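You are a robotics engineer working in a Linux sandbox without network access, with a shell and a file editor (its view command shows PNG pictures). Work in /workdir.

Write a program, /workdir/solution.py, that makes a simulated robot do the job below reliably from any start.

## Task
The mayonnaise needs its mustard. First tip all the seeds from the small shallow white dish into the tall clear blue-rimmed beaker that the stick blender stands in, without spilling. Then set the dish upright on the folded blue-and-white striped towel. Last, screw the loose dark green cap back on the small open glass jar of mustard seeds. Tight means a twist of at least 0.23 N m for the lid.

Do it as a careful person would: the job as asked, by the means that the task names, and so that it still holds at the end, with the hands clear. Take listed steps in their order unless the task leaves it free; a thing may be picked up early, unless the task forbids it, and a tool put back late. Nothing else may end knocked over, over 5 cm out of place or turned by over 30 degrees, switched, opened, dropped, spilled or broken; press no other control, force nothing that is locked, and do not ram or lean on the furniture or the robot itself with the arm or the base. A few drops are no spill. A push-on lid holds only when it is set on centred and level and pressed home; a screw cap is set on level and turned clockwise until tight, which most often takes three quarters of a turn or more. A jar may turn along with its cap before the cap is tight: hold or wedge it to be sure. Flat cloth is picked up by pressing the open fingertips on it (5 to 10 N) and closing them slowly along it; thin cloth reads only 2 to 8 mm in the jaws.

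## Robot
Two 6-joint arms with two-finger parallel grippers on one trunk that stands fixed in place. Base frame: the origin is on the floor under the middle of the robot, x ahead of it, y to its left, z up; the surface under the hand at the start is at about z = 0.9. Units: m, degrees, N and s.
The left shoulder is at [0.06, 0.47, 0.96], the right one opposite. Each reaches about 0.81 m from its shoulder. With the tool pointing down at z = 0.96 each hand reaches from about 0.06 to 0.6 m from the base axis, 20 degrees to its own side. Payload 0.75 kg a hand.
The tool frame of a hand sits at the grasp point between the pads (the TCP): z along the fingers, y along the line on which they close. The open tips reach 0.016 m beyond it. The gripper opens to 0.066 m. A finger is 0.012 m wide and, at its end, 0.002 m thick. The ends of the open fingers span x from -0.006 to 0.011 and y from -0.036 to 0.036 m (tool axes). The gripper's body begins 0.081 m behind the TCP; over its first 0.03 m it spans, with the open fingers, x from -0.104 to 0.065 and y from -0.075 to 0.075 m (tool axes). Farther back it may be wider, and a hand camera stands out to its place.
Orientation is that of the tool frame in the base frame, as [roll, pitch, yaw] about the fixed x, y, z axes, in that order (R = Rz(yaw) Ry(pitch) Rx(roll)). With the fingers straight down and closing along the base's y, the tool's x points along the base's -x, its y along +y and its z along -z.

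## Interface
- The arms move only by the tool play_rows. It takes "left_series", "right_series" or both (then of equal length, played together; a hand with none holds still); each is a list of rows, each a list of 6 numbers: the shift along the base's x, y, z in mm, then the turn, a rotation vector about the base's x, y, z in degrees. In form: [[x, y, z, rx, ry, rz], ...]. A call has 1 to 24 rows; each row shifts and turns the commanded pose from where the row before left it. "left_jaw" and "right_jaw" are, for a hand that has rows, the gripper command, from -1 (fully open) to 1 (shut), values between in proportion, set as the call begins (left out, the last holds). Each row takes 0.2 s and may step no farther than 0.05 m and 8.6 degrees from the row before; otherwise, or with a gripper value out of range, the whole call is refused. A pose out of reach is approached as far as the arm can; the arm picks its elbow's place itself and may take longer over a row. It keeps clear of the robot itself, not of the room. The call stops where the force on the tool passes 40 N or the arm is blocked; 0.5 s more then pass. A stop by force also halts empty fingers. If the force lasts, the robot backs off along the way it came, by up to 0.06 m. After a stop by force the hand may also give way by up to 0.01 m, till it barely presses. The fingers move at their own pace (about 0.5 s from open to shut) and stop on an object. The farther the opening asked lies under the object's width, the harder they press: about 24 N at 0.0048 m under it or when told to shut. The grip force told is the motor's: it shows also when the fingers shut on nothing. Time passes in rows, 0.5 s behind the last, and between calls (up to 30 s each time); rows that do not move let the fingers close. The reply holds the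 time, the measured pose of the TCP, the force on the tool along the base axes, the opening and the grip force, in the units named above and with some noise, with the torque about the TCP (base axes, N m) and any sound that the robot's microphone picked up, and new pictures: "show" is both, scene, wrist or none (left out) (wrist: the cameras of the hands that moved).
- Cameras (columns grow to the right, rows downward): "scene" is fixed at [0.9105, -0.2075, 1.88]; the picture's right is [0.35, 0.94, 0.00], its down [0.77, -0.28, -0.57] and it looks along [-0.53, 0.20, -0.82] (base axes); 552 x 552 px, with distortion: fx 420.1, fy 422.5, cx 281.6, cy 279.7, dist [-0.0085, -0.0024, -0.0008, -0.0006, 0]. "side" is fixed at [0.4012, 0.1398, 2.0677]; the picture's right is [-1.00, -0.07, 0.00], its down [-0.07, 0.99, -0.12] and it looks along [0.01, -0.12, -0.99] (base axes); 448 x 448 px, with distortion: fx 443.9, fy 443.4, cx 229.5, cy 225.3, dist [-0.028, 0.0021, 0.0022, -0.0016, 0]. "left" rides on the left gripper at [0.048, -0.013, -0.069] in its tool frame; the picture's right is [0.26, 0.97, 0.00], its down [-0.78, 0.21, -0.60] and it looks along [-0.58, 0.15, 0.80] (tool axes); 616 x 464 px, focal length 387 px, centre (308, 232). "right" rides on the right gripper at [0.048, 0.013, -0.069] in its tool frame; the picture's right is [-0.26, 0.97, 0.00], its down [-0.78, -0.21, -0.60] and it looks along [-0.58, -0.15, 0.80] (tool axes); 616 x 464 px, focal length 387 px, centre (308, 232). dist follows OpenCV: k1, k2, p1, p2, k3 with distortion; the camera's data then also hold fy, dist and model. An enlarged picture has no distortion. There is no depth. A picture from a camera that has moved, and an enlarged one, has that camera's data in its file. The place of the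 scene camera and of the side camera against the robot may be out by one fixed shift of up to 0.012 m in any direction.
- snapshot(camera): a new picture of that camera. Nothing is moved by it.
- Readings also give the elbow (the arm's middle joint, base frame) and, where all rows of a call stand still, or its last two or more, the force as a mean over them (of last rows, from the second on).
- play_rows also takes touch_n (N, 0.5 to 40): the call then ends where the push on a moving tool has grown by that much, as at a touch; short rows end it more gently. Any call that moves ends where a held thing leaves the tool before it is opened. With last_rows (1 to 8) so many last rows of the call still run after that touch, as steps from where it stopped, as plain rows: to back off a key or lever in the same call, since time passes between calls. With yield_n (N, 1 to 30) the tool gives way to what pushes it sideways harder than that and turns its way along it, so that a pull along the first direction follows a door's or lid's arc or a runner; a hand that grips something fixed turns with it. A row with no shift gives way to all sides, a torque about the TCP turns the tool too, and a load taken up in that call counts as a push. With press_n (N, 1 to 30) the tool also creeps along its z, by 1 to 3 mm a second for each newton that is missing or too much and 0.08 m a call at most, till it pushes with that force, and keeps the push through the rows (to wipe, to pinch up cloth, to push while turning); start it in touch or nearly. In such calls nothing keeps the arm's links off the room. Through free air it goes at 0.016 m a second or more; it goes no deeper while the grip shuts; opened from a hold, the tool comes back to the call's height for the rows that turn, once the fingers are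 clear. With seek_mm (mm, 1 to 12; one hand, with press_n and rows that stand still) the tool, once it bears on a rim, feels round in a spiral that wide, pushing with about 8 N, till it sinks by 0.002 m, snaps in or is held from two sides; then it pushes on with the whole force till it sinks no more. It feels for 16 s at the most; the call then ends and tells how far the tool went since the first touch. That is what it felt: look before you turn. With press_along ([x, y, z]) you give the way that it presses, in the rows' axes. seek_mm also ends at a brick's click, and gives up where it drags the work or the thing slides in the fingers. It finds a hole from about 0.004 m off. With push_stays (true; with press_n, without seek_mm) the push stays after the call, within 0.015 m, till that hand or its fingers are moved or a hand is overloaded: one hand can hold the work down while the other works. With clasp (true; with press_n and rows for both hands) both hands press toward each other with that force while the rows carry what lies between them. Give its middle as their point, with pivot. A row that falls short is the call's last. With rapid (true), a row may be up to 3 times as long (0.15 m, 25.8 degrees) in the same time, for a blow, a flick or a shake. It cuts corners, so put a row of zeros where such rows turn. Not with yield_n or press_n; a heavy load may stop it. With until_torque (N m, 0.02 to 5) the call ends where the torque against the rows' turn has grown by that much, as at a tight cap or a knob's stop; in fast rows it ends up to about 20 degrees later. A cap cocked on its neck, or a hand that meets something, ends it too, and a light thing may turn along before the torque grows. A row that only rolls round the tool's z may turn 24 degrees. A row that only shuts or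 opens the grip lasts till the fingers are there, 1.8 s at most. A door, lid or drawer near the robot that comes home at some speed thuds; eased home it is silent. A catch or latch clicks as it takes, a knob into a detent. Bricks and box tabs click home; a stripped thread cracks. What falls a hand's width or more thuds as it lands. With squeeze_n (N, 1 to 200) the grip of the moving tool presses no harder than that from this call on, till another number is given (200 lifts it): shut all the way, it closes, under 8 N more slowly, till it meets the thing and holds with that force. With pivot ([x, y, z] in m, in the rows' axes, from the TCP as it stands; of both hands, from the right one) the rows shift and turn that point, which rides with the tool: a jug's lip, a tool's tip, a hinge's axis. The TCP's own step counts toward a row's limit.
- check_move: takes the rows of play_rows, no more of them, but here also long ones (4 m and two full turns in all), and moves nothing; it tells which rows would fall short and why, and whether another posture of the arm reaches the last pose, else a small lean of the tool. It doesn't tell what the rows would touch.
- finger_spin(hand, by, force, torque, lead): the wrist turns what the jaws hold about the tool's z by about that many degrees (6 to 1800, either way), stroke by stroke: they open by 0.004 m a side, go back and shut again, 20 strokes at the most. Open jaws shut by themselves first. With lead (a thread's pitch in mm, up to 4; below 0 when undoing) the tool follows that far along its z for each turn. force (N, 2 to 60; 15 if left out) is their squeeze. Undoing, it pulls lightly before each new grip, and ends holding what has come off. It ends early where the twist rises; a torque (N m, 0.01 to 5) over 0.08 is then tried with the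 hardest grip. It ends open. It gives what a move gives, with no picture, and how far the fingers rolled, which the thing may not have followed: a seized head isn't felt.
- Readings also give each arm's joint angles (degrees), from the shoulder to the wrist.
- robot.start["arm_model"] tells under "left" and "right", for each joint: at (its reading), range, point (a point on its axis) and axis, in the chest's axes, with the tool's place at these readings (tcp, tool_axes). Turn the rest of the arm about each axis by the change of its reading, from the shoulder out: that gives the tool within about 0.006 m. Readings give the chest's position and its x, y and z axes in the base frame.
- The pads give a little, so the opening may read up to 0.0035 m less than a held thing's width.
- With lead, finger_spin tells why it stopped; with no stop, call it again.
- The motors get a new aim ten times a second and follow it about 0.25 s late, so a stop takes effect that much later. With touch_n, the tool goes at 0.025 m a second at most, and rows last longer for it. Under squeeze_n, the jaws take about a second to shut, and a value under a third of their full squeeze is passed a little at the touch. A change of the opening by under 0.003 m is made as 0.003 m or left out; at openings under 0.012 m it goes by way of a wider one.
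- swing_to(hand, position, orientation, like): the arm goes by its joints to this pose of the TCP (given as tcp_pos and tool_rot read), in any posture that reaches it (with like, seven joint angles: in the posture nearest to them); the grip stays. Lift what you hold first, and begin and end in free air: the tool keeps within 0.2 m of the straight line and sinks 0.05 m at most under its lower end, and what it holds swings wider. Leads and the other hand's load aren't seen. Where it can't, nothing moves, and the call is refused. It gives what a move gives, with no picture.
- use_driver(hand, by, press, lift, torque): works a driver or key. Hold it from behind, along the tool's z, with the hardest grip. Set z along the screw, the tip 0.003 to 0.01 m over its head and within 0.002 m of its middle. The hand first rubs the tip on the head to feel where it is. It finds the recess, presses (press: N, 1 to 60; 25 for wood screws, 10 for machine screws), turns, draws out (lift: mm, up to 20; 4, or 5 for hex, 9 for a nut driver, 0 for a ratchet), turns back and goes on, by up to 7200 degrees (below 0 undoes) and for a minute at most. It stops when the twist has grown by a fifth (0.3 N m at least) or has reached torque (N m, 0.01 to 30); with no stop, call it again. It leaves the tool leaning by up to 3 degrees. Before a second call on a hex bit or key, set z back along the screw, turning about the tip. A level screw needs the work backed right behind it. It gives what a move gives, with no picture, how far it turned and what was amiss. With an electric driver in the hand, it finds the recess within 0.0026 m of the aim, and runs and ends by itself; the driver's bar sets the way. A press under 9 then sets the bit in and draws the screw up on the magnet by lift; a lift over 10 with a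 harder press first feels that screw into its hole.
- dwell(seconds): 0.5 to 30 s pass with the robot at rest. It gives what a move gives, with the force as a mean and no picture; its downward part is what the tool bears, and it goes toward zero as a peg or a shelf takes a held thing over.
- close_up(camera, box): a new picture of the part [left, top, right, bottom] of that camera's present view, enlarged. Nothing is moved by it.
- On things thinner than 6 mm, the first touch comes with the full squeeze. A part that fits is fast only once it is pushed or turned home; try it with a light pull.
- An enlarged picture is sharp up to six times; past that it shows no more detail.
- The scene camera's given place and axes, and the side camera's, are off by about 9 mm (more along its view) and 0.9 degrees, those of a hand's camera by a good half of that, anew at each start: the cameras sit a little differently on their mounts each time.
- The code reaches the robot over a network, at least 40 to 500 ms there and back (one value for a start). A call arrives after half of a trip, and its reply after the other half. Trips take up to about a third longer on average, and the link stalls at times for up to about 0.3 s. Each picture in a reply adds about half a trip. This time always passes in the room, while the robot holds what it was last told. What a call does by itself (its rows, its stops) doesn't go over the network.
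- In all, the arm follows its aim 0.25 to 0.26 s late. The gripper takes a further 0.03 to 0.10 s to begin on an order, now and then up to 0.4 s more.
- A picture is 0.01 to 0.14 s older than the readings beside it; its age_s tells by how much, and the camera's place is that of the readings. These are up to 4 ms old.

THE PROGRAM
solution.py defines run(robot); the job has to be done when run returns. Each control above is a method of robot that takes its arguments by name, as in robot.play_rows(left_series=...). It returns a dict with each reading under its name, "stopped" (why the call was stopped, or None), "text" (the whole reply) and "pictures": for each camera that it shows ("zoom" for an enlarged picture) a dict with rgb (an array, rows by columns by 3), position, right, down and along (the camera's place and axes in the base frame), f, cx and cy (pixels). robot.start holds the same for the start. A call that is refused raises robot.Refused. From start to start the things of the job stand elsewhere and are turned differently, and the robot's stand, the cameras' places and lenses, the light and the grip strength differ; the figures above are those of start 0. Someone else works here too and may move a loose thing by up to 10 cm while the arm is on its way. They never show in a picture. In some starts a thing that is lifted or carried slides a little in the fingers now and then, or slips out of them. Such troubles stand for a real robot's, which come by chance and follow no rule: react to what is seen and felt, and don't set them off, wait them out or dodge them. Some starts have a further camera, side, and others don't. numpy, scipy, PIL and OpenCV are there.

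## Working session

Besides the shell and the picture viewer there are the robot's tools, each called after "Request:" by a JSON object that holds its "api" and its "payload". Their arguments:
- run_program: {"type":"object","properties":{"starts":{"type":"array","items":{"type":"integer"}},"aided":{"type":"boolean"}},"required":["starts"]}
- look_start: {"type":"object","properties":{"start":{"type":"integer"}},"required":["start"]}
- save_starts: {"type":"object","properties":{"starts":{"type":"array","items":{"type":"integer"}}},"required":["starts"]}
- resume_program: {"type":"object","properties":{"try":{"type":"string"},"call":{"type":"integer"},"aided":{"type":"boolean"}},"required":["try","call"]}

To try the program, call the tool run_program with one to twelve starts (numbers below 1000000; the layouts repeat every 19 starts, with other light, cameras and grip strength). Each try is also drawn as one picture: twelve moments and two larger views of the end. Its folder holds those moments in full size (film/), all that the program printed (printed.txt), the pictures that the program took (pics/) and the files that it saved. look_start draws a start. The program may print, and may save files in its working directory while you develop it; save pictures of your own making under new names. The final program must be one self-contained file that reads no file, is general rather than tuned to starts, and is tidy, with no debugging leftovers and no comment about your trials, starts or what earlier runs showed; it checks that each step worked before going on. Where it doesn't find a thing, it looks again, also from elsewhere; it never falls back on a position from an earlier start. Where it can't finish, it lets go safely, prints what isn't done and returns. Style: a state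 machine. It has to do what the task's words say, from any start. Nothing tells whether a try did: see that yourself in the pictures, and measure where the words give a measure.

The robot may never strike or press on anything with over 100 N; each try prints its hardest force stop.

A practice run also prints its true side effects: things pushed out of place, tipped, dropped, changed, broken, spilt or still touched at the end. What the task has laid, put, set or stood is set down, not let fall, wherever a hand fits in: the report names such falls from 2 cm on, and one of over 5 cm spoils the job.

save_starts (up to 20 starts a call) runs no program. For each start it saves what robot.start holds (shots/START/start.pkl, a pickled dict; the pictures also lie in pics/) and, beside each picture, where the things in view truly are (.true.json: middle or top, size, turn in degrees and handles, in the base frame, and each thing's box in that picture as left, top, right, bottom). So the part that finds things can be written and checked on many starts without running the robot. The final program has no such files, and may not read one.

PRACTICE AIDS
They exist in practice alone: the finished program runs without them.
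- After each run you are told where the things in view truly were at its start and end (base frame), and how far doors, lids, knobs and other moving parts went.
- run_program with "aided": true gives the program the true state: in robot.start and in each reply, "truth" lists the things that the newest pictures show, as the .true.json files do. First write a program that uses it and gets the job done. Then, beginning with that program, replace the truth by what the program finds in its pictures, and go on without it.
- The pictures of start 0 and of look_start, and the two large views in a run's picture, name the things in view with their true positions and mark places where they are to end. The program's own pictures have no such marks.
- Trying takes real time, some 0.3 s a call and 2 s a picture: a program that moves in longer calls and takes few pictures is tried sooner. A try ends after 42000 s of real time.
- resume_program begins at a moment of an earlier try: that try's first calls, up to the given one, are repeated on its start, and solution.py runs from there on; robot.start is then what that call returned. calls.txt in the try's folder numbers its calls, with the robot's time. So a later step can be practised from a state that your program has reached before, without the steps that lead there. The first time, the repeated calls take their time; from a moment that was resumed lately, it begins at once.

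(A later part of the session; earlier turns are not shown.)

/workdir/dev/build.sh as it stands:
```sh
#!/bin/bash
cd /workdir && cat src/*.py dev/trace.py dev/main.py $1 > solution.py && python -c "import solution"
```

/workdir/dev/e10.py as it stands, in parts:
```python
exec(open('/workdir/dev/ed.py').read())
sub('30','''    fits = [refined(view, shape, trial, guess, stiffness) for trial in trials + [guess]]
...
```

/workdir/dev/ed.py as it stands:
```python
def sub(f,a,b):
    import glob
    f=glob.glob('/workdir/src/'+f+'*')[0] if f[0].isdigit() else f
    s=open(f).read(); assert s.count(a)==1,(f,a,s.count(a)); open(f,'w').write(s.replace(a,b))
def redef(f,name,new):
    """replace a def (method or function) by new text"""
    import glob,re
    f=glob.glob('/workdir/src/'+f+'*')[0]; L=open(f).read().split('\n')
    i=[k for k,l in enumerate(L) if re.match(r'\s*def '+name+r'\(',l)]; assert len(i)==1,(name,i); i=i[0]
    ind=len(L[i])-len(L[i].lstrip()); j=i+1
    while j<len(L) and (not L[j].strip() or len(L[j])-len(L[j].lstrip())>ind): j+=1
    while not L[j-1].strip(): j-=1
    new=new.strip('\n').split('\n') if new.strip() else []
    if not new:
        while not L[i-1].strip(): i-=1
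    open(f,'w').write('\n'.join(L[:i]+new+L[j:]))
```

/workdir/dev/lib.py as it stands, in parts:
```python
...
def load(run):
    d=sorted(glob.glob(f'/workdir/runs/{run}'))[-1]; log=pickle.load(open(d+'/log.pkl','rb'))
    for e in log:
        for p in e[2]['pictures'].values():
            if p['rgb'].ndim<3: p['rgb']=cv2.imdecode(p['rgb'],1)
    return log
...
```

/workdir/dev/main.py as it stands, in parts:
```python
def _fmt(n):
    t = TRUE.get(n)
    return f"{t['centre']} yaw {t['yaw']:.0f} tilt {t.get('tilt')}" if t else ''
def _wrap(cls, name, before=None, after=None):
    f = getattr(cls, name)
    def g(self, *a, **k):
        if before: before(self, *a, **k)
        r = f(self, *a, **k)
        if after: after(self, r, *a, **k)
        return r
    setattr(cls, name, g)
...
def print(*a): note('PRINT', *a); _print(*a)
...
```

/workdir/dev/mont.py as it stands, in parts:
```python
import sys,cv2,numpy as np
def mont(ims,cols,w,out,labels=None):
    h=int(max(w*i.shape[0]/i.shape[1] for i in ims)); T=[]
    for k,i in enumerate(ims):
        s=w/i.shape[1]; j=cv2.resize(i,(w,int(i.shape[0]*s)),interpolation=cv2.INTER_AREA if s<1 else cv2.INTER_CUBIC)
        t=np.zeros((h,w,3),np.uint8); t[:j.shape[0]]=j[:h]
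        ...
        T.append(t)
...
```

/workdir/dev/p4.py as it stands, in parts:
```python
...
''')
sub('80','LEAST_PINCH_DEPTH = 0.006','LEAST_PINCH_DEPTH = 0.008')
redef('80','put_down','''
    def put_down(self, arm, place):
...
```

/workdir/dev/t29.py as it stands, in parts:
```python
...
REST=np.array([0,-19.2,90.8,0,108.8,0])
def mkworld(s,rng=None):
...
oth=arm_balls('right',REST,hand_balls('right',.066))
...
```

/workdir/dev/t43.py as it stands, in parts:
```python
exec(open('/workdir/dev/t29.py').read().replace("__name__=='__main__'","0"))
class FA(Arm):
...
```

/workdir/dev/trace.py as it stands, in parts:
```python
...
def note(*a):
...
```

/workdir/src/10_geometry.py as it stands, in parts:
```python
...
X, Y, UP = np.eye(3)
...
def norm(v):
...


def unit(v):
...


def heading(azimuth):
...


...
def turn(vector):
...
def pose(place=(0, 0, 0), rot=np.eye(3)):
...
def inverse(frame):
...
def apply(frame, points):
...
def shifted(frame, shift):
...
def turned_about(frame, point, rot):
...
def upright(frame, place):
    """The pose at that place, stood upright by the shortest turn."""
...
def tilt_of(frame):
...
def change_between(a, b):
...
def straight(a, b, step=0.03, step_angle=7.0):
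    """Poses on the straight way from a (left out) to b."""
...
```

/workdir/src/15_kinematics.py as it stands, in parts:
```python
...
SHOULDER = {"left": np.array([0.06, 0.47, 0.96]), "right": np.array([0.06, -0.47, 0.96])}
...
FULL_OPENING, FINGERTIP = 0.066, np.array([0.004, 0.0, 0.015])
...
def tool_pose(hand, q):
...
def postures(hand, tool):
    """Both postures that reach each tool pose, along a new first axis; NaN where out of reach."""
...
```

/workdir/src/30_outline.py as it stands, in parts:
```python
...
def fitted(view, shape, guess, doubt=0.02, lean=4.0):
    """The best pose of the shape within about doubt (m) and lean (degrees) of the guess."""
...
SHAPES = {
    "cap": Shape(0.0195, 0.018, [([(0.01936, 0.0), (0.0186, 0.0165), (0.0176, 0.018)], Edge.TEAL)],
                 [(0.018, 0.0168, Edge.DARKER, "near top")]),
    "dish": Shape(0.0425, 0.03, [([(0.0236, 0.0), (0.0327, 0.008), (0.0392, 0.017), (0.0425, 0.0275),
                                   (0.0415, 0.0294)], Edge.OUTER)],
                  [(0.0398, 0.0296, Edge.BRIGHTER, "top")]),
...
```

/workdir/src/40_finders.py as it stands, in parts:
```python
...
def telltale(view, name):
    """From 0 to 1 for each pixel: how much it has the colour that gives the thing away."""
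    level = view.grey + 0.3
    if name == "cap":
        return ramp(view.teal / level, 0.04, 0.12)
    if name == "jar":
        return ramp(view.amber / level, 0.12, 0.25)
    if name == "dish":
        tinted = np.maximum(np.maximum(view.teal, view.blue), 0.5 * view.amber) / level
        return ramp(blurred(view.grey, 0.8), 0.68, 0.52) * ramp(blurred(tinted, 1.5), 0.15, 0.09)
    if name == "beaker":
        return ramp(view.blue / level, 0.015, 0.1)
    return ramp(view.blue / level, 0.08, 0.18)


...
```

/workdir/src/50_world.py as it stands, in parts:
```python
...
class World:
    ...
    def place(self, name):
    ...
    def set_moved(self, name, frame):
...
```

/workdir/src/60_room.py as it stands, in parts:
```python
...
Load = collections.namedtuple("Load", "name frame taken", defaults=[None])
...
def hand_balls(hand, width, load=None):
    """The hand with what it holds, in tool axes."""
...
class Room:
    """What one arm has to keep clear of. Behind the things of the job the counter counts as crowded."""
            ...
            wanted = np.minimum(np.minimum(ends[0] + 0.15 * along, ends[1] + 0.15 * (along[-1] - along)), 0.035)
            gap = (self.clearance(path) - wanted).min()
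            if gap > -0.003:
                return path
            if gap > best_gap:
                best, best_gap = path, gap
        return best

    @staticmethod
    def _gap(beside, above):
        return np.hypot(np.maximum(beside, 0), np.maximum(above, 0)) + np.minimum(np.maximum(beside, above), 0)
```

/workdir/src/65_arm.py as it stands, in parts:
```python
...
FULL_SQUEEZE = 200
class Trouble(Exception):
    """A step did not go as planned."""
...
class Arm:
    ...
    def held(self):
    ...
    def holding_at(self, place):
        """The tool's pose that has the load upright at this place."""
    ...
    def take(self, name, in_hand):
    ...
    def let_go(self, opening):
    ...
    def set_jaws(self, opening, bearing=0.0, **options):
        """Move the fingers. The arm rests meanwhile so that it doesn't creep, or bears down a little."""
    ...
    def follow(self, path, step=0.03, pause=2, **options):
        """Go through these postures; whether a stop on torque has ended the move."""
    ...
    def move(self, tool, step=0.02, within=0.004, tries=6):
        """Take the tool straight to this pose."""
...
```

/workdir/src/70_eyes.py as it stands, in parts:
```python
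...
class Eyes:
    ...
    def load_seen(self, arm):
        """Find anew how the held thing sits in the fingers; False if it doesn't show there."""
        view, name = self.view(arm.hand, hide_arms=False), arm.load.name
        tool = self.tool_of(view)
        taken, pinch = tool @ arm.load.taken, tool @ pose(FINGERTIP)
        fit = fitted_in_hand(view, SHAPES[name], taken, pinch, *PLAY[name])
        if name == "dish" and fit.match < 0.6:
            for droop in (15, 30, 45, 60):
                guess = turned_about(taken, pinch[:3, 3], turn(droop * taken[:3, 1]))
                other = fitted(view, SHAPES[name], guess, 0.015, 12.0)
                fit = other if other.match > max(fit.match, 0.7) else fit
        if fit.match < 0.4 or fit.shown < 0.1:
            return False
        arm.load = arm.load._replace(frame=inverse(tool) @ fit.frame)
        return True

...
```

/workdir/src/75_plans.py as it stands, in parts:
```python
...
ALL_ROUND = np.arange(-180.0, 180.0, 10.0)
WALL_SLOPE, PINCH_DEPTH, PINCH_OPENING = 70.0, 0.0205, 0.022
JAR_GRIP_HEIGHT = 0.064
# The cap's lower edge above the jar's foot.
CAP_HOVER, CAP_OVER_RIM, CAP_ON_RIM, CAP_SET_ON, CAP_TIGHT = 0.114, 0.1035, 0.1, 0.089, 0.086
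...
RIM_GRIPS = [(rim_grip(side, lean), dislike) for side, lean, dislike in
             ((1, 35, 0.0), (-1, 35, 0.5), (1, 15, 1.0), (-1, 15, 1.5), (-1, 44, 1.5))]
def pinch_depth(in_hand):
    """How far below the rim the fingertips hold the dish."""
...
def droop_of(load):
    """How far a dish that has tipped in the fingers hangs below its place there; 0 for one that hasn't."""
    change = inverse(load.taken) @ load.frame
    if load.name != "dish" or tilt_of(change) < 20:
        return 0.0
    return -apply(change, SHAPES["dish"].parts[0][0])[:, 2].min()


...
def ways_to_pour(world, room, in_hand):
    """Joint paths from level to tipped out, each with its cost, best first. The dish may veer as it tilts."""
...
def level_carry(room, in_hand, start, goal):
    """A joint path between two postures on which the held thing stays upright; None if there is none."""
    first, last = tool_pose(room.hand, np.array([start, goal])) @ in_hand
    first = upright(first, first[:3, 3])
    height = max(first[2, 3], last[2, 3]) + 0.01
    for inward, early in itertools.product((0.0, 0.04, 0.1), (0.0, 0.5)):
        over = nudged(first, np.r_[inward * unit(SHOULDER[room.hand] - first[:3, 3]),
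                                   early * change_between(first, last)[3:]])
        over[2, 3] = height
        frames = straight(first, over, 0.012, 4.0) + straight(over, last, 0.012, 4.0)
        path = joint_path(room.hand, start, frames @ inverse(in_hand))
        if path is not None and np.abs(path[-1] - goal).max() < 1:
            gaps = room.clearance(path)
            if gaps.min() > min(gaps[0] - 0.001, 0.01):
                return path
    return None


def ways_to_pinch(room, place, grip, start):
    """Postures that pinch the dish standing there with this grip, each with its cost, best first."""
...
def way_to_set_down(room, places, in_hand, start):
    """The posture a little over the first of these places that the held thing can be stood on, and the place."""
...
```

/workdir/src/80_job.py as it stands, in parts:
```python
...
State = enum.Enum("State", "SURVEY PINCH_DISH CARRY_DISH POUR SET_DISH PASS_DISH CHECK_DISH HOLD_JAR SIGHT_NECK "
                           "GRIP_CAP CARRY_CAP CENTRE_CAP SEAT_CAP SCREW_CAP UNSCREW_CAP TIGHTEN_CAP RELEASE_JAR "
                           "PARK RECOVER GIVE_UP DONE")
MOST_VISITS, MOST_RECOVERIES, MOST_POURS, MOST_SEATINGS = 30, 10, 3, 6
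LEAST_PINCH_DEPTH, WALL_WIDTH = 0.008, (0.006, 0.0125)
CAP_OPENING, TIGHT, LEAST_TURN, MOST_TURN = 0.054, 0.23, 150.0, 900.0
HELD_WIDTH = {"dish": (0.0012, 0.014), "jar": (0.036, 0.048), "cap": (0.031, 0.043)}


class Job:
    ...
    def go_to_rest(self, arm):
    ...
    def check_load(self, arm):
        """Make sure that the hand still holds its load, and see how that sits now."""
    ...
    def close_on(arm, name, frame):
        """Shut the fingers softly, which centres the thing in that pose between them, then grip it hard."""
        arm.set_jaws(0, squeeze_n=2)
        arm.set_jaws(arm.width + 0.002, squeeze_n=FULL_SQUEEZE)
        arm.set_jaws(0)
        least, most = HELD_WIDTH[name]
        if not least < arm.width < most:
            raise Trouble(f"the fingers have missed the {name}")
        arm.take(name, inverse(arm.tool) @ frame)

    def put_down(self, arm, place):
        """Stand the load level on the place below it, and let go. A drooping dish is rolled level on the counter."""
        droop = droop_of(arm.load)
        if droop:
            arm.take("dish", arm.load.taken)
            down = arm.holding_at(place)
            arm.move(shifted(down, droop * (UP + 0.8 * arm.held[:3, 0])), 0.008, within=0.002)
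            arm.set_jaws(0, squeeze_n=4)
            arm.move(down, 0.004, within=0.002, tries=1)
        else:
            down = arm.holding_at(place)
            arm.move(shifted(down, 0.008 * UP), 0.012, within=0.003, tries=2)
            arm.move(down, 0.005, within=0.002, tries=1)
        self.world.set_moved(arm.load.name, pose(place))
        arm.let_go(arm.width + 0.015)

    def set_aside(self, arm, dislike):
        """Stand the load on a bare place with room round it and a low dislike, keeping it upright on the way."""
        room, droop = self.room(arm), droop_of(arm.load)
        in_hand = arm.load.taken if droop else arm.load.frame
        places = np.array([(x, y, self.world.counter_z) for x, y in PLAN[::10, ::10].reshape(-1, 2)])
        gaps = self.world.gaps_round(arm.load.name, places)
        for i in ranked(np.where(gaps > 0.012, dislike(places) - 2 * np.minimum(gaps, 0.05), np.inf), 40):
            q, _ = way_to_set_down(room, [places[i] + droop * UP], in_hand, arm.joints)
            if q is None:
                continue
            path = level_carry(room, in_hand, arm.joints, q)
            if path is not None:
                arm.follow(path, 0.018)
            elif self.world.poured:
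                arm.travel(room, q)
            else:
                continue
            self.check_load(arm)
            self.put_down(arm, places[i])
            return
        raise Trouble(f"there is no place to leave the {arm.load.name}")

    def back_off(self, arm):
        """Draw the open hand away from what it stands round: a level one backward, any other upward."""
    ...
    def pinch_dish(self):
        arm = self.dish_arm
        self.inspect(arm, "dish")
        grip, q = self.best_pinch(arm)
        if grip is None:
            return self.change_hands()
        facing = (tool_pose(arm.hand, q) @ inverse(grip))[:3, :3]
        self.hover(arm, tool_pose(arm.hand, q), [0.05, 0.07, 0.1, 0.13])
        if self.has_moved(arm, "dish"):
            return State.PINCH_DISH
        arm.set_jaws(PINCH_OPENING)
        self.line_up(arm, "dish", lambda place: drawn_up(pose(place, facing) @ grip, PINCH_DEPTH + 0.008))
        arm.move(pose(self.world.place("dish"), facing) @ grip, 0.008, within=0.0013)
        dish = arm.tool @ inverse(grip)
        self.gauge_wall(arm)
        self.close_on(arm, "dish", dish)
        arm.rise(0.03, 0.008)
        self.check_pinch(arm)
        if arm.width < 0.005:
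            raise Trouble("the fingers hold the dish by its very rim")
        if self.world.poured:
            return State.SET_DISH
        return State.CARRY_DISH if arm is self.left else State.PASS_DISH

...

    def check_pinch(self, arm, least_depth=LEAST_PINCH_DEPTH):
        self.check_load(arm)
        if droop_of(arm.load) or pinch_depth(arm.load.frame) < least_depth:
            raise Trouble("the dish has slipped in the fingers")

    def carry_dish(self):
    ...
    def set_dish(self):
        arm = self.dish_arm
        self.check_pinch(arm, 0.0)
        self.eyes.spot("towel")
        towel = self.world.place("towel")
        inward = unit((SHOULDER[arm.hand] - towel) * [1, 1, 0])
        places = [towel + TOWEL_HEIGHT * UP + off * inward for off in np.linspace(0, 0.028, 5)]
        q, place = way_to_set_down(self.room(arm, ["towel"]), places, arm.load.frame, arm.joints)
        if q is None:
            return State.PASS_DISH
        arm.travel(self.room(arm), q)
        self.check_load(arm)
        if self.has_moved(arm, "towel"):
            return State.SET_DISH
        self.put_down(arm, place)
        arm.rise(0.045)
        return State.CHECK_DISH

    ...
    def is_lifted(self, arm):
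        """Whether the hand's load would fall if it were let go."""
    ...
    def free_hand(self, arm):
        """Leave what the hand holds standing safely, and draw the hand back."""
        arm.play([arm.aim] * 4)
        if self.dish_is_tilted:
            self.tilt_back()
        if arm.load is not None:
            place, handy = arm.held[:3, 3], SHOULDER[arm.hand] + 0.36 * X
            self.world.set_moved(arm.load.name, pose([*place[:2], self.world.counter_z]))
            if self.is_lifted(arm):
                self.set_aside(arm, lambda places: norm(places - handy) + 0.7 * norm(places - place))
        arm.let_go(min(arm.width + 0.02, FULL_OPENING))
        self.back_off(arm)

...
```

```bash
cd /workdir && python - <<'E'
exec(open('dev/ed.py').read())
sub('70','''        if name == "dish" and fit.match < 0.6:
            for droop in (15, 30, 45, 60):
                guess = turned_about(taken, pinch[:3, 3], turn(droop * taken[:3, 1]))
                other = fitted(view, SHAPES[name], guess, 0.015, 12.0)
                fit = other if other.match > max(fit.match, 0.7) else fit
''','''        if name == "dish":
            # The dish may also have tipped; if by much, it has prised the fingers apart.
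            for droop in (5, 40) if arm.width > WALL_WIDTH[1] else (5,):
                guess = turned_about(taken @ pose(-0.003 * UP), pinch[:3, 3], turn(droop * taken[:3, 1]))
                other = fitted(view, SHAPES[name], guess, 0.012, 8.0)
                fit = other if other.match > max(fit.match + 0.05, 0.66) else fit
''')
sub('75','''WALL_SLOPE, PINCH_DEPTH, PINCH_OPENING = 70.0, 0.0205, 0.022
''','''WALL_SLOPE, PINCH_DEPTH, PINCH_OPENING = 70.0, 0.0205, 0.022
WALL_WIDTH = (0.006, 0.0125)    # how far the dish's curved wall keeps the fingers apart in a firm pinch
''')
sub('75','''    if load.name != "dish" or tilt_of(change) < 20:''','''    if load.name != "dish" or tilt_of(change) < 25:''')
sub('80','''LEAST_PINCH_DEPTH, WALL_WIDTH = 0.008, (0.006, 0.0125)
''','''LEAST_PINCH_DEPTH = 0.006
''')
sub('80','''"cap": (0.031, 0.043)}
''','''"cap": (0.031, 0.043)}
SQUEEZE = {"dish": 13, "jar": FULL_SQUEEZE, "cap": FULL_SQUEEZE}    # a dish that shifts in a hard grip flings its seeds
''')
sub('80','''between them, then grip it hard."""
        arm.set_jaws(0, squeeze_n=2)
        arm.set_jaws(arm.width + 0.002, squeeze_n=FULL_SQUEEZE)
        arm.set_jaws(0)
''','''between them, then grip it."""
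        arm.set_jaws(0, squeeze_n=2)
        arm.set_jaws(arm.width + 0.002, squeeze_n=FULL_SQUEEZE)
        arm.set_jaws(0, squeeze_n=SQUEEZE[name])
''')
sub('80','''        self.check_pinch(arm)
        if arm.width < 0.005:
            raise Trouble("the fingers hold the dish by its very rim")
''','''        self.check_firmness(arm)
''')
sub('80','''    def check_pinch(self, arm, least_depth=LEAST_PINCH_DEPTH):
        self.check_load(arm)
        if droop_of(arm.load) or pinch_depth(arm.load.frame) < least_depth:
            raise Trouble("the dish has slipped in the fingers")
''','''    @staticmethod
    def has_slipped(arm):
        tipped = tilt_of(inverse(arm.load.taken) @ arm.load.frame)
        return arm.load.name == "dish" and (tipped > 12 or arm.width < 0.005)

    def check_firmness(self, arm):
        self.check_load(arm)
        if self.has_slipped(arm):
            raise Trouble("the dish has slipped in the fingers")

    def check_pinch(self, arm, least_depth=LEAST_PINCH_DEPTH):
        self.check_load(arm)
        if droop_of(arm.load) or pinch_depth(arm.load.frame) < least_depth:
            raise Trouble("the fingers barely hold the dish")
''')
sub('80','''        arm.follow(path, 0.018)
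        self.check_pinch(arm)
        slid = norm(change_between(planned, arm.load.frame)[:3]) > 0.005
''','''        if arm.held[2, 3] < self.world.counter_z + 0.1:
            rising, path = np.array_split(path, 2)
            arm.follow(rising, 0.018)
            self.check_firmness(arm)
        arm.follow(path, 0.018)
        self.check_pinch(arm)
        slid = norm(change_between(planned, arm.load.frame)[:3]) > 0.007
''')
E
cat dev/t29.py; cat src/60_room.py
```

```text
exec(open('/workdir/dev/lib.py').read())
import time,warnings
warnings.simplefilter('error',RuntimeWarning)
REST=np.array([0,-19.2,90.8,0,108.8,0])
def mkworld(s,rng=None):
    w=World(); T=truth(s)
    if rng is not None:
        n=rng.choice(['dish','dish','jar','cap','towel'])
        while 1:
            p=T[n]+rng.uniform(.04,.1)*heading(rng.uniform(0,360))
            if p[0]>.26+FOOTPRINT[n][0] and all(norm(p-v)>FOOTPRINT[n][0]+FOOTPRINT[k][0]+.02 for k,v in T.items() if k!=n): break
        T[n]=p
    for k,v in T.items(): w.frames[k]=pose(v)
    w.lean_votes[np.abs(w.leans-20)<3]=1; w.free_depth=max(v[0] for k,v in T.items() if k!='beaker')+.09
    return w
oth=arm_balls('right',REST,hand_balls('right',.066))
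def plan(w):
    opts=[]
    for k,(G,dis) in enumerate(RIM_GRIPS):
        held=Room(w,'left',hand_balls('left',.005,Load('dish',inverse(G))),oth[-1:],('dish',))
        pours=ways_to_pour(w,held,inverse(G)); picks=ways_to_pinch(Room(w,'left',hand_balls('left',PINCH_OPENING),oth[-1:],('dish',)),w.place('dish'),G,REST)
        opts+=[(dis+a+b,k,a,b,q,p,held) for a,q in picks for b,p in pours]
    opts.sort(key=lambda o:o[0])
    for n,(c,k,a,b,q,p,held) in enumerate(opts):
        if level_carry(held,inverse(RIM_GRIPS[k][0]),q,p[0]) is not None:
            t=w.place('towel')+.017*UP; room=Room(w,'left',held.body,oth[-1:],('dish','towel'))
            qq,pl=way_to_set_down(room,[t+d*unit((SHOULDER['left']-t)*[1,1,0]) for d in np.arange(0,.15,.01)],inverse(RIM_GRIPS[k][0]),p[0])
            return f'n{n} grip {k} pick {a:.1f} pour {b:.1f} {q[2:].round()} {p[0][2:].round()} {p[-1][2:].round()} towel off {norm(pl-t) if pl is not None else 9:.2f}'
if __name__=='__main__':
  for s in range(19):
    t=time.time(); print(s,plan(mkworld(s)),round(time.time()-t,1))
  rng=np.random.default_rng(0); 
  for s in range(60):
    w=mkworld(s,rng)
    if plan(w) is None: print('FAIL',s,{k:w.place(k)[:2] for k in THINGS})
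# --------------------------------------------------------------------------------------
# Clearance. Bodies are sets of balls, each a row of x, y, z and radius.
# --------------------------------------------------------------------------------------

# A finger in tool axes, with y counted outward from the jaw's face.
FINGER_BALLS = np.array([(4, 3, 11, 6), (3, 5, -3, 10), (1, 10, -23, 16), (0, 16, -46, 22), (0, 16, -66, 23)]) / 1000
PALM_BALLS = np.array([(x, y, -101, 22) for x in (-15, 15) for y in (-55, -20, 20, 55)]
                      + [(x, y, z, 15) for x, z in ((-96, -111), (-78, -119)) for y in (-10, 10)]
                      + [(-50, 0, -130, 24), (0, 0, -140, 35), (0, 0, -190, 38)]) / 1000
CAMERA_BALL = {"left": (0.052, -0.014, -0.075, 0.016), "right": (0.052, 0.014, -0.075, 0.016)}
CLUTTER_HEIGHT = 0.12

# A held thing, with its pose in the tool frame as last seen and as it was taken.
Load = collections.namedtuple("Load", "name frame taken", defaults=[None])


def balls(centres, radius):
    return np.concatenate([centres, np.broadcast_to(radius, centres.shape[:-1])[..., None]], -1)


LOAD_BALLS = {"dish": np.vstack([balls(ring(0.035, 0.022, 16), 0.009), balls(ring(0.02, 0.009, 8), 0.01)]),
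              "jar": balls(np.outer([0.022, 0.05, 0.082], UP), 0.023),
              "cap": balls(ring(0.01, 0.009, 6), 0.01)}


def hand_balls(hand, width, load=None):
    """The hand with what it holds, in tool axes."""
    finger = FINGER_BALLS + [0, width / 2, 0, 0]
    parts = [finger, finger * [1, -1, 1, 1], PALM_BALLS, CAMERA_BALL[hand]]
    if load is not None:
        parts.append(balls(apply(load.frame, LOAD_BALLS[load.name][:, :3]), LOAD_BALLS[load.name][:, 3]))
    return np.vstack(parts)


def arm_balls(hand, q, body):
    """The hand's body and the forearm, for each posture."""
    tool, elbow = tool_pose(hand, q), elbow_place(hand, q)[..., None, :]
    centres = body[:, :3] @ tool[..., :3, :3].swapaxes(-1, -2) + tool[..., None, :3, 3]
    wrist = tool[..., None, :3, 3] - WRIST_TO_TCP * tool[..., None, :3, 2]
    forearm = elbow + np.linspace(0, 0.85, 7)[:, None] * (wrist - elbow)
    return np.concatenate([balls(centres, body[:, 3]), balls(forearm, 0.04)], -2)


class Room:
    """What one arm has to keep clear of. Behind the things of the job the counter counts as crowded."""

    def __init__(self, world, hand, body, other_arm, ignore=()):
        self.hand, self.body, self.floor, self.back = hand, body, world.counter_z, world.free_depth
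        standing = {name: (*world.place(name)[:2], *FOOTPRINT[name]) for name in world.frames}
        self.posts = np.array([post for name, post in standing.items() if name not in ignore]).reshape(-1, 4)
        self.balls = other_arm
        if "beaker" in standing:
            self.balls = np.vstack([other_arm, balls(*blender_spheres(world.place("beaker"), world.blender_azimuth))])

    def clearance(self, q):
        """The smallest gap round the arm in each posture. The counter's height is known best."""
        mine = arm_balls(self.hand, q, self.body)
        height = mine[..., 2] - self.floor
        gaps = np.minimum(height + 0.008, self._gap(self.back - mine[..., 0], height - CLUTTER_HEIGHT))
        for x, y, radius, top in self.posts:
            gaps = np.minimum(gaps, self._gap(np.hypot(mine[..., 0] - x, mine[..., 1] - y) - radius, height - top))
        for ball in self.balls:
            gaps = np.minimum(gaps, norm(mine[..., :3] - ball[:3]) - ball[3])
        return (gaps - mine[..., 3]).min(-1)

    def cost(self, q, least=0.006):
        """Strain and nearness for each posture; infinite where it is out of reach or too near."""
        cost = strain(q)
        reached = np.isfinite(cost)
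        gap = self.clearance(q[reached])
        cost[reached] += np.where(gap > least, 4 * np.exp((least - gap) / 0.008), np.inf)
        return cost

    def route(self, start, goal):
        """A way through free air by the joints, raised as far as needed; None if there is none."""
        ends = self.clearance(np.array([start, goal]))
        best, best_gap = None, -0.012
        for rise, fall in sorted(itertools.product((0, 7, 14, 24, 36), repeat=2), key=sum):
            over = [start - rise * LOWER, goal - fall * LOWER]
            path = np.vstack([joint_line(a, b) for a, b in zip([start] + over, over + [goal]) if np.any(a != b)]
                             or [goal])
            tips = tool_pose(self.hand, path)[:, :3, 3]
            along = np.r_[0, np.cumsum(norm(np.diff(tips, axis=0)))]
            wanted = np.minimum(np.minimum(ends[0] + 0.15 * along, ends[1] + 0.15 * (along[-1] - along)), 0.035)
            gap = (self.clearance(path) - wanted).min()
            if gap > -0.003:
                return path
            if gap > best_gap:
                best, best_gap = path, gap
        return best

    @staticmethod
    def _gap(beside, above):
        return np.hypot(np.maximum(beside, 0), np.maximum(above, 0)) + np.minimum(np.maximum(beside, above), 0)
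```

```bash
cd /workdir && python - <<'E'
exec(open('dev/ed.py').read())
sub('80','''            place, handy = arm.held[:3, 3], SHOULDER[arm.hand] + 0.36 * X
''','''            place = arm.held[:3, 3]
''')
sub('80','''            if self.is_lifted(arm):
''','''            if self.is_lifted(arm):
                handy = place if self.has_slipped(arm) else SHOULDER[arm.hand] + 0.36 * X
''')
E
cat > dev/t83.py <<'E'
src=open('/workdir/dev/t29.py').read(); exec(src[:src.index('def plan')])
def plan(w):
    opts=[]
    for k,(G,dis) in enumerate(RIM_GRIPS):
        held=Room(w,'left',hand_balls('left',.005,Load('dish',inverse(G))),oth[-1:],('dish',))
        pours=ways_to_pour(w,held,inverse(G)); picks=ways_to_pinch(Room(w,'left',hand_balls('left',PINCH_OPENING),oth[-1:],('dish',)),w.place('dish'),G,REST)
        opts+=[(dis+a+b,k,a,b,q,p,held) for a,q in picks for b,p in pours]
    opts.sort(key=lambda o:o[0])
    for n,(c,k,a,b,q,p,held) in enumerate(opts):
        if level_carry(held,inverse(RIM_GRIPS[k][0]),q,p[0]) is not None: break
    out=f'grip {k}'
    for tilt in (0,8,15,22):
        T=inverse(RIM_GRIPS[k][0]); F=turned_about(T@pose(-tilt/4000*UP),FINGERTIP,turn(tilt*T[:3,1])); body=hand_balls('left',.008,Load('dish',F))
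        room=Room(w,'left',body,oth[-1:],('dish',))
        ok=[c for c,t in ways_to_pour(w,room,F) if level_carry(room,F,p[0],t[0]) is not None]
        t=w.place('towel')+.017*UP
        qq,pl=way_to_set_down(Room(w,'left',body,oth[-1:],('dish','towel')),[t+d*unit((SHOULDER['left']-t)*[1,1,0]) for d in np.arange(0,.15,.01)],F,p[0])
        q2,_=way_to_set_down(room,[w.place('dish')],F,q)
        out+=f' | {tilt}: pour {ok[0] if ok else 99:.1f} towel {norm(pl-t) if pl is not None else 9:.2f} back {q2 is not None and level_carry(room,F,q,q2) is not None:d}'
    return out
for s in range(19): print(s,plan(mkworld(s)))
E
python dev/t83.py 2>&1 | tail -30
```

```text
0 grip 1 | 0: pour 2.1 towel 0.13 back 1 | 8: pour 2.0 towel 0.06 back 1 | 15: pour 1.9 towel 0.04 back 1 | 22: pour 1.9 towel 0.03 back 0
1 grip 1 | 0: pour 2.1 towel 0.03 back 1 | 8: pour 2.0 towel 0.02 back 1 | 15: pour 1.9 towel 0.00 back 1 | 22: pour 1.9 towel 0.00 back 0
2 grip 1 | 0: pour 2.1 towel 0.01 back 1 | 8: pour 2.0 towel 0.00 back 1 | 15: pour 1.9 towel 0.00 back 1 | 22: pour 1.9 towel 0.00 back 0
3 grip 1 | 0: pour 2.1 towel 0.00 back 1 | 8: pour 2.0 towel 0.00 back 1 | 15: pour 1.9 towel 0.00 back 1 | 22: pour 1.9 towel 0.00 back 0
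4 grip 1 | 0: pour 2.1 towel 0.09 back 1 | 8: pour 2.0 towel 0.08 back 1 | 15: pour 1.9 towel 0.06 back 1 | 22: pour 1.9 towel 0.05 back 0
5 grip 1 | 0: pour 2.1 towel 0.04 back 1 | 8: pour 2.0 towel 0.02 back 1 | 15: pour 1.9 towel 0.00 back 1 | 22: pour 1.9 towel 0.00 back 0
6 grip 1 | 0: pour 2.1 towel 0.04 back 0 | 8: pour 2.0 towel 0.02 back 0 | 15: pour 1.9 towel 0.01 back 0 | 22: pour 1.9 towel 0.00 back 0
7 grip 1 | 0: pour 2.1 towel 0.03 back 1 | 8: pour 2.0 towel 0.01 back 1 | 15: pour 1.9 towel 0.00 back 1 | 22: pour 1.9 towel 0.00 back 0
8 grip 1 | 0: pour 2.1 towel 0.00 back 1 | 8: pour 2.0 towel 0.00 back 1 | 15: pour 1.9 towel 0.00 back 1 | 22: pour 1.9 towel 0.00 back 0
9 grip 1 | 0: pour 2.1 towel 0.00 back 1 | 8: pour 2.0 towel 0.00 back 1 | 15: pour 1.9 towel 0.00 back 1 | 22: pour 1.9 towel 0.00 back 0
10 grip 1 | 0: pour 2.1 towel 0.02 back 1 | 8: pour 2.0 towel 0.01 back 1 | 15: pour 1.9 towel 0.00 back 1 | 22: pour 1.9 towel 0.00 back 0
11 grip 1 | 0: pour 2.1 towel 0.05 back 1 | 8: pour 2.0 towel 0.03 back 1 | 15: pour 1.9 towel 0.02 back 1 | 22: pour 1.9 towel 0.00 back 0
12 grip 1 | 0: pour 2.1 towel 0.03 back 1 | 8: pour 2.0 towel 0.01 back 1 | 15: pour 1.9 towel 0.00 back 1 | 22: pour 1.9 towel 0.00 back 0
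13 grip 1 | 0: pour 2.1 towel 0.08 back 1 | 8: pour 2.0 towel 0.06 back 1 | 15: pour 1.9 towel 0.04 back 1 | 22: pour 1.9 towel 0.03 back 0
14 grip 1 | 0: pour 2.1 towel 0.07 back 1 | 8: pour 2.0 towel 0.05 back 1 | 15: pour 1.9 towel 0.04 back 1 | 22: pour 1.9 towel 0.02 back 0
15 grip 1 | 0: pour 2.1 towel 0.00 back 1 | 8: pour 2.0 towel 0.00 back 1 | 15: pour 1.9 towel 0.00 back 1 | 22: pour 1.9 towel 0.00 back 0
16 grip 1 | 0: pour 2.1 towel 0.00 back 1 | 8: pour 2.0 towel 0.00 back 1 | 15: pour 1.9 towel 0.00 back 1 | 22: pour 1.9 towel 0.00 back 0
17 grip 1 | 0: pour 2.1 towel 0.00 back 1 | 8: pour 2.0 towel 0.00 back 1 | 15: pour 1.9 towel 0.00 back 1 | 22: pour 1.9 towel 0.00 back 0
18 grip 1 | 0: pour 2.1 towel 0.00 back 1 | 8: pour 2.0 towel 0.00 back 1 | 15: pour 1.9 towel 0.00 back 0 | 22: pour 1.9 towel 0.00 back 0
```

```bash
cd /workdir && python - <<'E' 2>&1 | tail
exec(open('/workdir/dev/lib.py').read())
for G,_ in RIM_GRIPS:
    T=inverse(G); out=[]
    for tilt in (0,4,8,12,15,18,22):
        F=turned_about(T@pose(-tilt/4000*UP),FINGERTIP,turn(tilt*T[:3,1])); b=hand_balls('left',.025); z=apply(inverse(F),b[:,:3])[:,2]-b[:,3]
        out.append(f'{tilt}: {z[:10].min()*1e3:.0f}/{z[10:].min()*1e3:.0f}')
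    print(out, G[2,2].round(2))
E
```

```text
['0: 3/35', '4: 2/35', '8: 2/34', '12: 2/32', '15: 2/30', '18: 2/26', '22: 2/20'] -0.77
['0: 3/35', '4: 2/35', '8: 2/34', '12: 2/32', '15: 2/30', '18: 2/26', '22: 2/20'] -0.77
['0: 3/71', '4: 3/65', '8: 3/60', '12: 3/53', '15: 3/49', '18: 3/44', '22: 3/37'] -0.91
['0: 3/71', '4: 3/65', '8: 3/60', '12: 3/53', '15: 3/49', '18: 3/44', '22: 3/37'] -0.91
['0: 2/12', '4: 2/12', '8: 2/12', '12: 2/11', '15: 2/11', '18: 2/11', '22: 2/10'] -0.68
```

```bash
cd /workdir && cat src/10_geometry.py src/15_kinematics.py
```

```text
import collections
import contextlib
import enum
import itertools

import cv2
import numpy as np
from scipy.ndimage import gaussian_filter1d
from scipy.optimize import least_squares
from scipy.spatial.transform import Rotation

# --------------------------------------------------------------------------------------
# Geometry. A pose is a 4 x 4 matrix; lengths are in metres and angles in degrees.
# --------------------------------------------------------------------------------------

X, Y, UP = np.eye(3)
COUNTER_Z = 0.9


def norm(v):
    return np.linalg.norm(v, axis=-1)


def unit(v):
    v = np.asarray(v, float)
    return v / np.maximum(norm(v), 1e-12)[..., None]


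def heading(azimuth):
    a = np.radians(azimuth)
    return np.stack([np.cos(a), np.sin(a), np.zeros_like(a)], -1)


def azimuth_of(v):
    return np.degrees(np.arctan2(v[1], v[0]))


def wrapped(angle):
    return (angle + 180.0) % 360.0 - 180.0


def turn(vector):
    return cv2.Rodrigues(np.radians(np.asarray(vector, float)))[0]


def turn_vector(rot):
    return Rotation.from_matrix(rot).as_rotvec(degrees=True)


def angle_between(a, b):
    return np.degrees(np.arctan2(norm(np.cross(a, b)), np.dot(a, b)))


def turn_onto(a, b):
    """The shortest rotation that takes direction a to direction b."""
    return turn(unit(np.cross(a, b)) * angle_between(a, b))


def pose(place=(0, 0, 0), rot=np.eye(3)):
    result = np.zeros(np.broadcast_shapes(np.shape(place)[:-1], np.shape(rot)[:-2]) + (4, 4))
    result[..., :3, :3], result[..., :3, 3], result[..., 3, 3] = rot, place, 1
    return result


def inverse(frame):
    return pose(-frame[:3, :3].T @ frame[:3, 3], frame[:3, :3].T)


def apply(frame, points):
    return np.asarray(points) @ frame[:3, :3].T + frame[:3, 3]


def shifted(frame, shift):
    return pose(shift) @ frame


def turned_about(frame, point, rot):
    return pose(point - rot @ point, rot) @ frame


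def nudged(frame, change):
    """The pose shifted by change[:3] and turned on the spot by change[3:]."""
    return pose(frame[:3, 3] + change[:3], turn(change[3:]) @ frame[:3, :3])


def upright(frame, place):
    """The pose at that place, stood upright by the shortest turn."""
    return pose(place, turn_onto(frame[:3, 2], UP) @ frame[:3, :3])


def tilt_of(frame):
    return angle_between(frame[:3, 2], UP)


def change_between(a, b):
    return np.r_[b[:3, 3] - a[:3, 3], turn_vector(b[:3, :3] @ a[:3, :3].T)]


def straight(a, b, step=0.03, step_angle=7.0):
    """Poses on the straight way from a (left out) to b."""
    change = change_between(a, b)
    count = int(np.ceil(max(norm(change[:3]) / step, norm(change[3:]) / step_angle, 1)))
    return [nudged(a, change * k / count) for k in range(1, count + 1)]


def ring(radius, height, count=48):
    return radius * heading(np.arange(count) * 360.0 / count) + height * UP


# --------------------------------------------------------------------------------------
# Kinematics. Joints: waist, shoulder, elbow, forearm roll, wrist pitch, tool roll.
# --------------------------------------------------------------------------------------

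HANDS = ("left", "right")
OTHER = {"left": "right", "right": "left"}
SHOULDER = {"left": np.array([0.06, 0.47, 0.96]), "right": np.array([0.06, -0.47, 0.96])}
JOINT_SENSE = {"left": np.array([-1, 1, 1, -1, 1, -1]), "right": np.ones(6)}
UPPER_ARM, FOREARM, WRIST_TO_TCP = np.array([0.05955, 0.0, 0.3]), 0.3, 0.1998
TOOL_AT_REST = np.array([[0.0, 0, 1], [0, 1, 0], [-1, 0, 0]])
# The joints' ranges, less a reserve. With a straighter elbow the joints' friction alone would read as a force stop.
JOINT_LOW = np.array([-120.0, -70, 51, -166, -98, -166])
JOINT_HIGH = np.array([120.0, 67, 160, 166, 121, 166])
LOWER, ROLL = np.eye(6)[[1, 5]]
STRAIGHT_WRIST = 12.0
FULL_OPENING, FINGERTIP = 0.066, np.array([0.004, 0.0, 0.015])


def about(axis, angle):
    """Rotation matrices about the x, y or z axis (0, 1, 2), one for each angle."""
    angle = np.radians(angle)
    i, j = (axis + 1) % 3, (axis + 2) % 3
    rot = np.zeros(np.shape(angle) + (3, 3))
    rot[..., axis, axis] = 1
    rot[..., i, i] = rot[..., j, j] = np.cos(angle)
    rot[..., j, i], rot[..., i, j] = np.sin(angle), -np.sin(angle)
    return rot


def elbow_place(hand, q):
    return SHOULDER[hand] + about(2, q[..., 0]) @ about(1, q[..., 1]) @ UPPER_ARM


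def tool_pose(hand, q):
    forearm = about(2, q[..., 0]) @ about(1, q[..., 1] + q[..., 2] - 90)
    tool = forearm @ about(0, q[..., 3]) @ about(1, q[..., 4]) @ about(0, q[..., 5])
    place = elbow_place(hand, q) + FOREARM * forearm[..., 0] + WRIST_TO_TCP * tool[..., 0]
    return pose(place, tool @ TOOL_AT_REST)


def tool_slopes(hand, q):
    """How the tool's pose changes with each joint, per degree."""
    here = tool_pose(hand, q)
    return np.column_stack([change_between(here, there) for there in tool_pose(hand, q + 0.1 * np.eye(6))]) * 10


def pointing(azimuth, dip, roll=0.0):
    """Tool axes with the fingers toward that azimuth, so far below level, rolled about themselves."""
    return about(2, azimuth) @ about(1, dip) @ about(0, roll) @ TOOL_AT_REST


def postures(hand, tool):
    """Both postures that reach each tool pose, along a new first axis; NaN where out of reach."""
    wrist = tool[..., :3, 3] - WRIST_TO_TCP * tool[..., :3, 2] - SHOULDER[hand]
    span, upper = norm(wrist), norm(UPPER_ARM)
    span = np.where(span < upper + FOREARM, span, np.nan)
    crook = np.arctan2(UPPER_ARM[0], UPPER_ARM[2])
    waist = np.degrees(np.arctan2(wrist[..., 1], wrist[..., 0]))
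    shoulder = np.degrees(np.arctan2(norm(wrist[..., :2]), wrist[..., 2]) - crook
                          - np.arccos(np.clip((upper ** 2 + span ** 2 - FOREARM ** 2) / (2 * upper * span), -1, 1)))
    elbow = np.degrees(np.arccos(np.clip((span ** 2 - upper ** 2 - FOREARM ** 2) / (2 * upper * FOREARM), -1, 1))
                       + crook)
    m = about(1, 90 - shoulder - elbow) @ about(2, -waist) @ tool[..., :3, :3] @ TOOL_AT_REST.T
    return np.array([np.stack([waist, shoulder, elbow,
                               np.degrees(np.arctan2(s * m[..., 1, 0], -s * m[..., 2, 0])),
                               s * np.degrees(np.arccos(np.clip(m[..., 0, 0], -1, 1))),
                               np.degrees(np.arctan2(s * m[..., 0, 1], s * m[..., 0, 2]))], -1) for s in (1, -1)])


def in_range(q, grace=0.0):
    return np.all((q >= JOINT_LOW - grace) & (q <= JOINT_HIGH + grace), axis=-1)


def strain(q):
    """How awkward a posture is: 0 at ease, about 1 close to a stop or a singularity, infinite beyond."""
    spare = (np.minimum(q - JOINT_LOW, JOINT_HIGH - q) / [12, 12, 7, 12, 12, 12]).min(-1)
    cost = np.clip(1 - spare, 0, 1) ** 2 + 2 * np.clip(1 - np.abs(q[..., 4]) / 22, 0, 1) ** 2
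    return np.where(in_range(q) & (np.abs(q[..., 4]) > STRAIGHT_WRIST), cost, np.inf)


def joint_path(hand, q, tools):
    """Postures through these tool poses, on from q without a jump; None if the arm can't follow."""
    path = []
    for pair in postures(hand, np.array(tools)).swapaxes(0, 1):
        jumps = np.abs(pair - q).max(1)
        if not jumps.min() < 40:
            return None
        q = pair[jumps.argmin()]
        path.append(q)
    return np.array(path) if in_range(np.array(path), grace=4.0).all() else None


def joint_line(a, b, step=3.0):
    count = int(np.ceil(np.abs((b - a) / [1, 1, 1, 2, 2, 2]).max() / step)) + 1
    return np.linspace(a, b, count + 1)[1:]
```

```bash
cd /workdir && python - <<'E'
exec(open('dev/ed.py').read())
sub('75','''    first, last = tool_pose(room.hand, np.array([start, goal])) @ in_hand
    first = upright(first, first[:3, 3])
''','''    now, last = tool_pose(room.hand, np.array([start, goal])) @ in_hand
    first = upright(now, now[:3, 3])
''')
sub('75','''        frames = straight(first, over, 0.012, 4.0) + straight(over, last, 0.012, 4.0)
''','''        frames = np.vstack([straight(a, b, 0.012, 4.0) for a, b in ((now, first), (first, over), (over, last))])
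''')
sub('75','tilt_of(change) < 25','tilt_of(change) < 22')
s=open('dev/t83.py').read()
s=s.replace("        q2,_=way_to_set_down(room,[w.place('dish')],F,q)\n","""        q1=postures('left',shifted(tool_pose('left',q),.03*UP))[0]; back=0
        for off in [0*X]+list(.03*heading(ALL_ROUND[::6])):
            q2,_=way_to_set_down(room,[w.place('dish')+off],F,q1); back+=q2 is not None and level_carry(room,F,q1,q2) is not None
""").replace("{q2 is not None and level_carry(room,F,q,q2) is not None:d}","{back}")
open('dev/t83.py','w').write(s)
E
python dev/t83.py 2>&1 | cut -c1-200 | sed 's/pour [0-9.]* //g' | tail -30
```

```text
0 grip 1 | 0: towel 0.13 back 7 | 8: towel 0.06 back 7 | 15: towel 0.04 back 7 | 22: towel 0.03 back 5
1 grip 1 | 0: towel 0.03 back 7 | 8: towel 0.02 back 7 | 15: towel 0.00 back 7 | 22: towel 0.00 back 6
2 grip 1 | 0: towel 0.01 back 7 | 8: towel 0.00 back 7 | 15: towel 0.00 back 7 | 22: towel 0.00 back 7
3 grip 1 | 0: towel 0.00 back 7 | 8: towel 0.00 back 7 | 15: towel 0.00 back 7 | 22: towel 0.00 back 7
4 grip 1 | 0: towel 0.09 back 7 | 8: towel 0.08 back 7 | 15: towel 0.06 back 7 | 22: towel 0.05 back 5
5 grip 1 | 0: towel 0.04 back 5 | 8: towel 0.02 back 5 | 15: towel 0.00 back 5 | 22: towel 0.00 back 5
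6 grip 1 | 0: towel 0.04 back 2 | 8: towel 0.02 back 0 | 15: towel 0.01 back 0 | 22: towel 0.00 back 0
7 grip 1 | 0: towel 0.03 back 7 | 8: towel 0.01 back 7 | 15: towel 0.00 back 7 | 22: towel 0.00 back 7
8 grip 1 | 0: towel 0.00 back 7 | 8: towel 0.00 back 7 | 15: towel 0.00 back 7 | 22: towel 0.00 back 7
9 grip 1 | 0: towel 0.00 back 7 | 8: towel 0.00 back 7 | 15: towel 0.00 back 0 | 22: towel 0.00 back 0
10 grip 1 | 0: towel 0.02 back 6 | 8: towel 0.01 back 6 | 15: towel 0.00 back 6 | 22: towel 0.00 back 6
11 grip 1 | 0: towel 0.05 back 7 | 8: towel 0.03 back 7 | 15: towel 0.02 back 7 | 22: towel 0.00 back 7
12 grip 1 | 0: towel 0.03 back 7 | 8: towel 0.01 back 7 | 15: towel 0.00 back 7 | 22: towel 0.00 back 6
13 grip 1 | 0: towel 0.08 back 7 | 8: towel 0.06 back 7 | 15: towel 0.04 back 6 | 22: towel 0.03 back 0
14 grip 1 | 0: towel 0.07 back 7 | 8: towel 0.05 back 7 | 15: towel 0.04 back 7 | 22: towel 0.02 back 7
15 grip 1 | 0: towel 0.00 back 6 | 8: towel 0.00 back 5 | 15: towel 0.00 back 0 | 22: towel 0.00 back 0
16 grip 1 | 0: towel 0.00 back 7 | 8: towel 0.00 back 7 | 15: towel 0.00 back 7 | 22: towel 0.00 back 7
17 grip 1 | 0: towel 0.00 back 7 | 8: towel 0.00 back 7 | 15: towel 0.00 back 7 | 22: towel 0.00 back 7
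18 grip 1 | 0: towel 0.00 back 5 | 8: towel 0.00 back 4 | 15: towel 0.00 back 0 | 22: towel 0.00 back 0
```

```bash
cd /workdir && python - <<'E'
exec(open('dev/ed.py').read())
sub('75','''        frames = np.vstack([straight(a, b, 0.012, 4.0) for a, b in ((now, first), (first, over), (over, last))])
''','''        frames = straight(now, over, 0.012, 4.0) + straight(over, last, 0.012, 4.0)
''')
redef('75','droop_of','''
def tipping_of(load):
    """The angle by which the load has tipped in the fingers since it was taken."""
    return tilt_of(inverse(load.taken) @ load.frame)


def droop_of(load):
    """How far a dish that has slipped in the fingers hangs below its place there."""
    return max(-apply(inverse(load.taken) @ load.frame, SHAPES["dish"].parts[0][0])[:, 2].min(), 0.006)
''')
sub('80','LEAST_PINCH_DEPTH = 0.006\n','LEAST_PINCH_DEPTH, MOST_TIPPING = 0.006, 22.0\n')
redef('80','put_down','''
    def put_down(self, arm, place, droop=0.0):
        """Stand the load level on the place below it, and let go. A drooping dish is rolled level as it lands."""
        if droop:
            arm.take("dish", arm.load.taken)
            down = arm.holding_at(place)
            arm.move(shifted(down, droop * (UP + 0.8 * arm.held[:3, 0])), 0.008, within=0.002, tries=2)
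            arm.set_jaws(0, squeeze_n=4)
            arm.move(shifted(down, 0.005 * UP), 0.004, within=0.002, tries=1)
        else:
            down = arm.holding_at(place)
            arm.move(shifted(down, 0.008 * UP), 0.012, within=0.003, tries=2)
            arm.move(down, 0.005, within=0.002, tries=1)
        self.world.set_moved(arm.load.name, pose(place))
        arm.let_go(arm.width + 0.015)
''')
sub('80','''        room, droop = self.room(arm), droop_of(arm.load)
''','''        room, droop = self.room(arm), droop_of(arm.load) if self.has_slipped(arm) else 0.0
''')
sub('80','''            self.check_load(arm)
            self.put_down(arm, places[i])
''','''            self.check_load(arm)
            self.put_down(arm, places[i], droop)
''')
sub('80','''        tipped = tilt_of(inverse(arm.load.taken) @ arm.load.frame)
        return arm.load.name == "dish" and (tipped > 12 or arm.width < 0.005)
''','''        return arm.load.name == "dish" and (tipping_of(arm.load) > 12 or arm.width < 0.005)
''')
sub('80','if droop_of(arm.load) or pinch_depth','if tipping_of(arm.load) > MOST_TIPPING or pinch_depth')
sub('80','''        self.put_down(arm, place)
''','''        self.put_down(arm, place, droop_of(arm.load) if tipping_of(arm.load) > MOST_TIPPING else 0.0)
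''')
E
cat > dev/e15.py <<'E'

# bench: the real pinch and carry, over and over with the seeds kept; then the real pour
_N = [0]
_pour = Job.pour
def _again(self):
    _N[0] += 1
    if _N[0] > 9: return _pour(self)
    note('BENCH at the beaker', f'w{self.left.width*1e3:.1f}', _fmt('dish'))
    self.set_aside(self.left, lambda places: norm(places - _HOME[0] - .03 * heading(100. * _N[0]))); self.back_off(self.left); self.go_to_rest(self.left)
    return State.PINCH_DISH
Job.pour = _again
_HOME = []
_wrap(Job, 'pinch_dish', lambda self: _HOME.append(self.world.place('dish')))
def _stop(self): return State.DONE
Job.hold_jar = _stop
E
dev/build.sh dev/e15.py && echo built
```

```text
built
```

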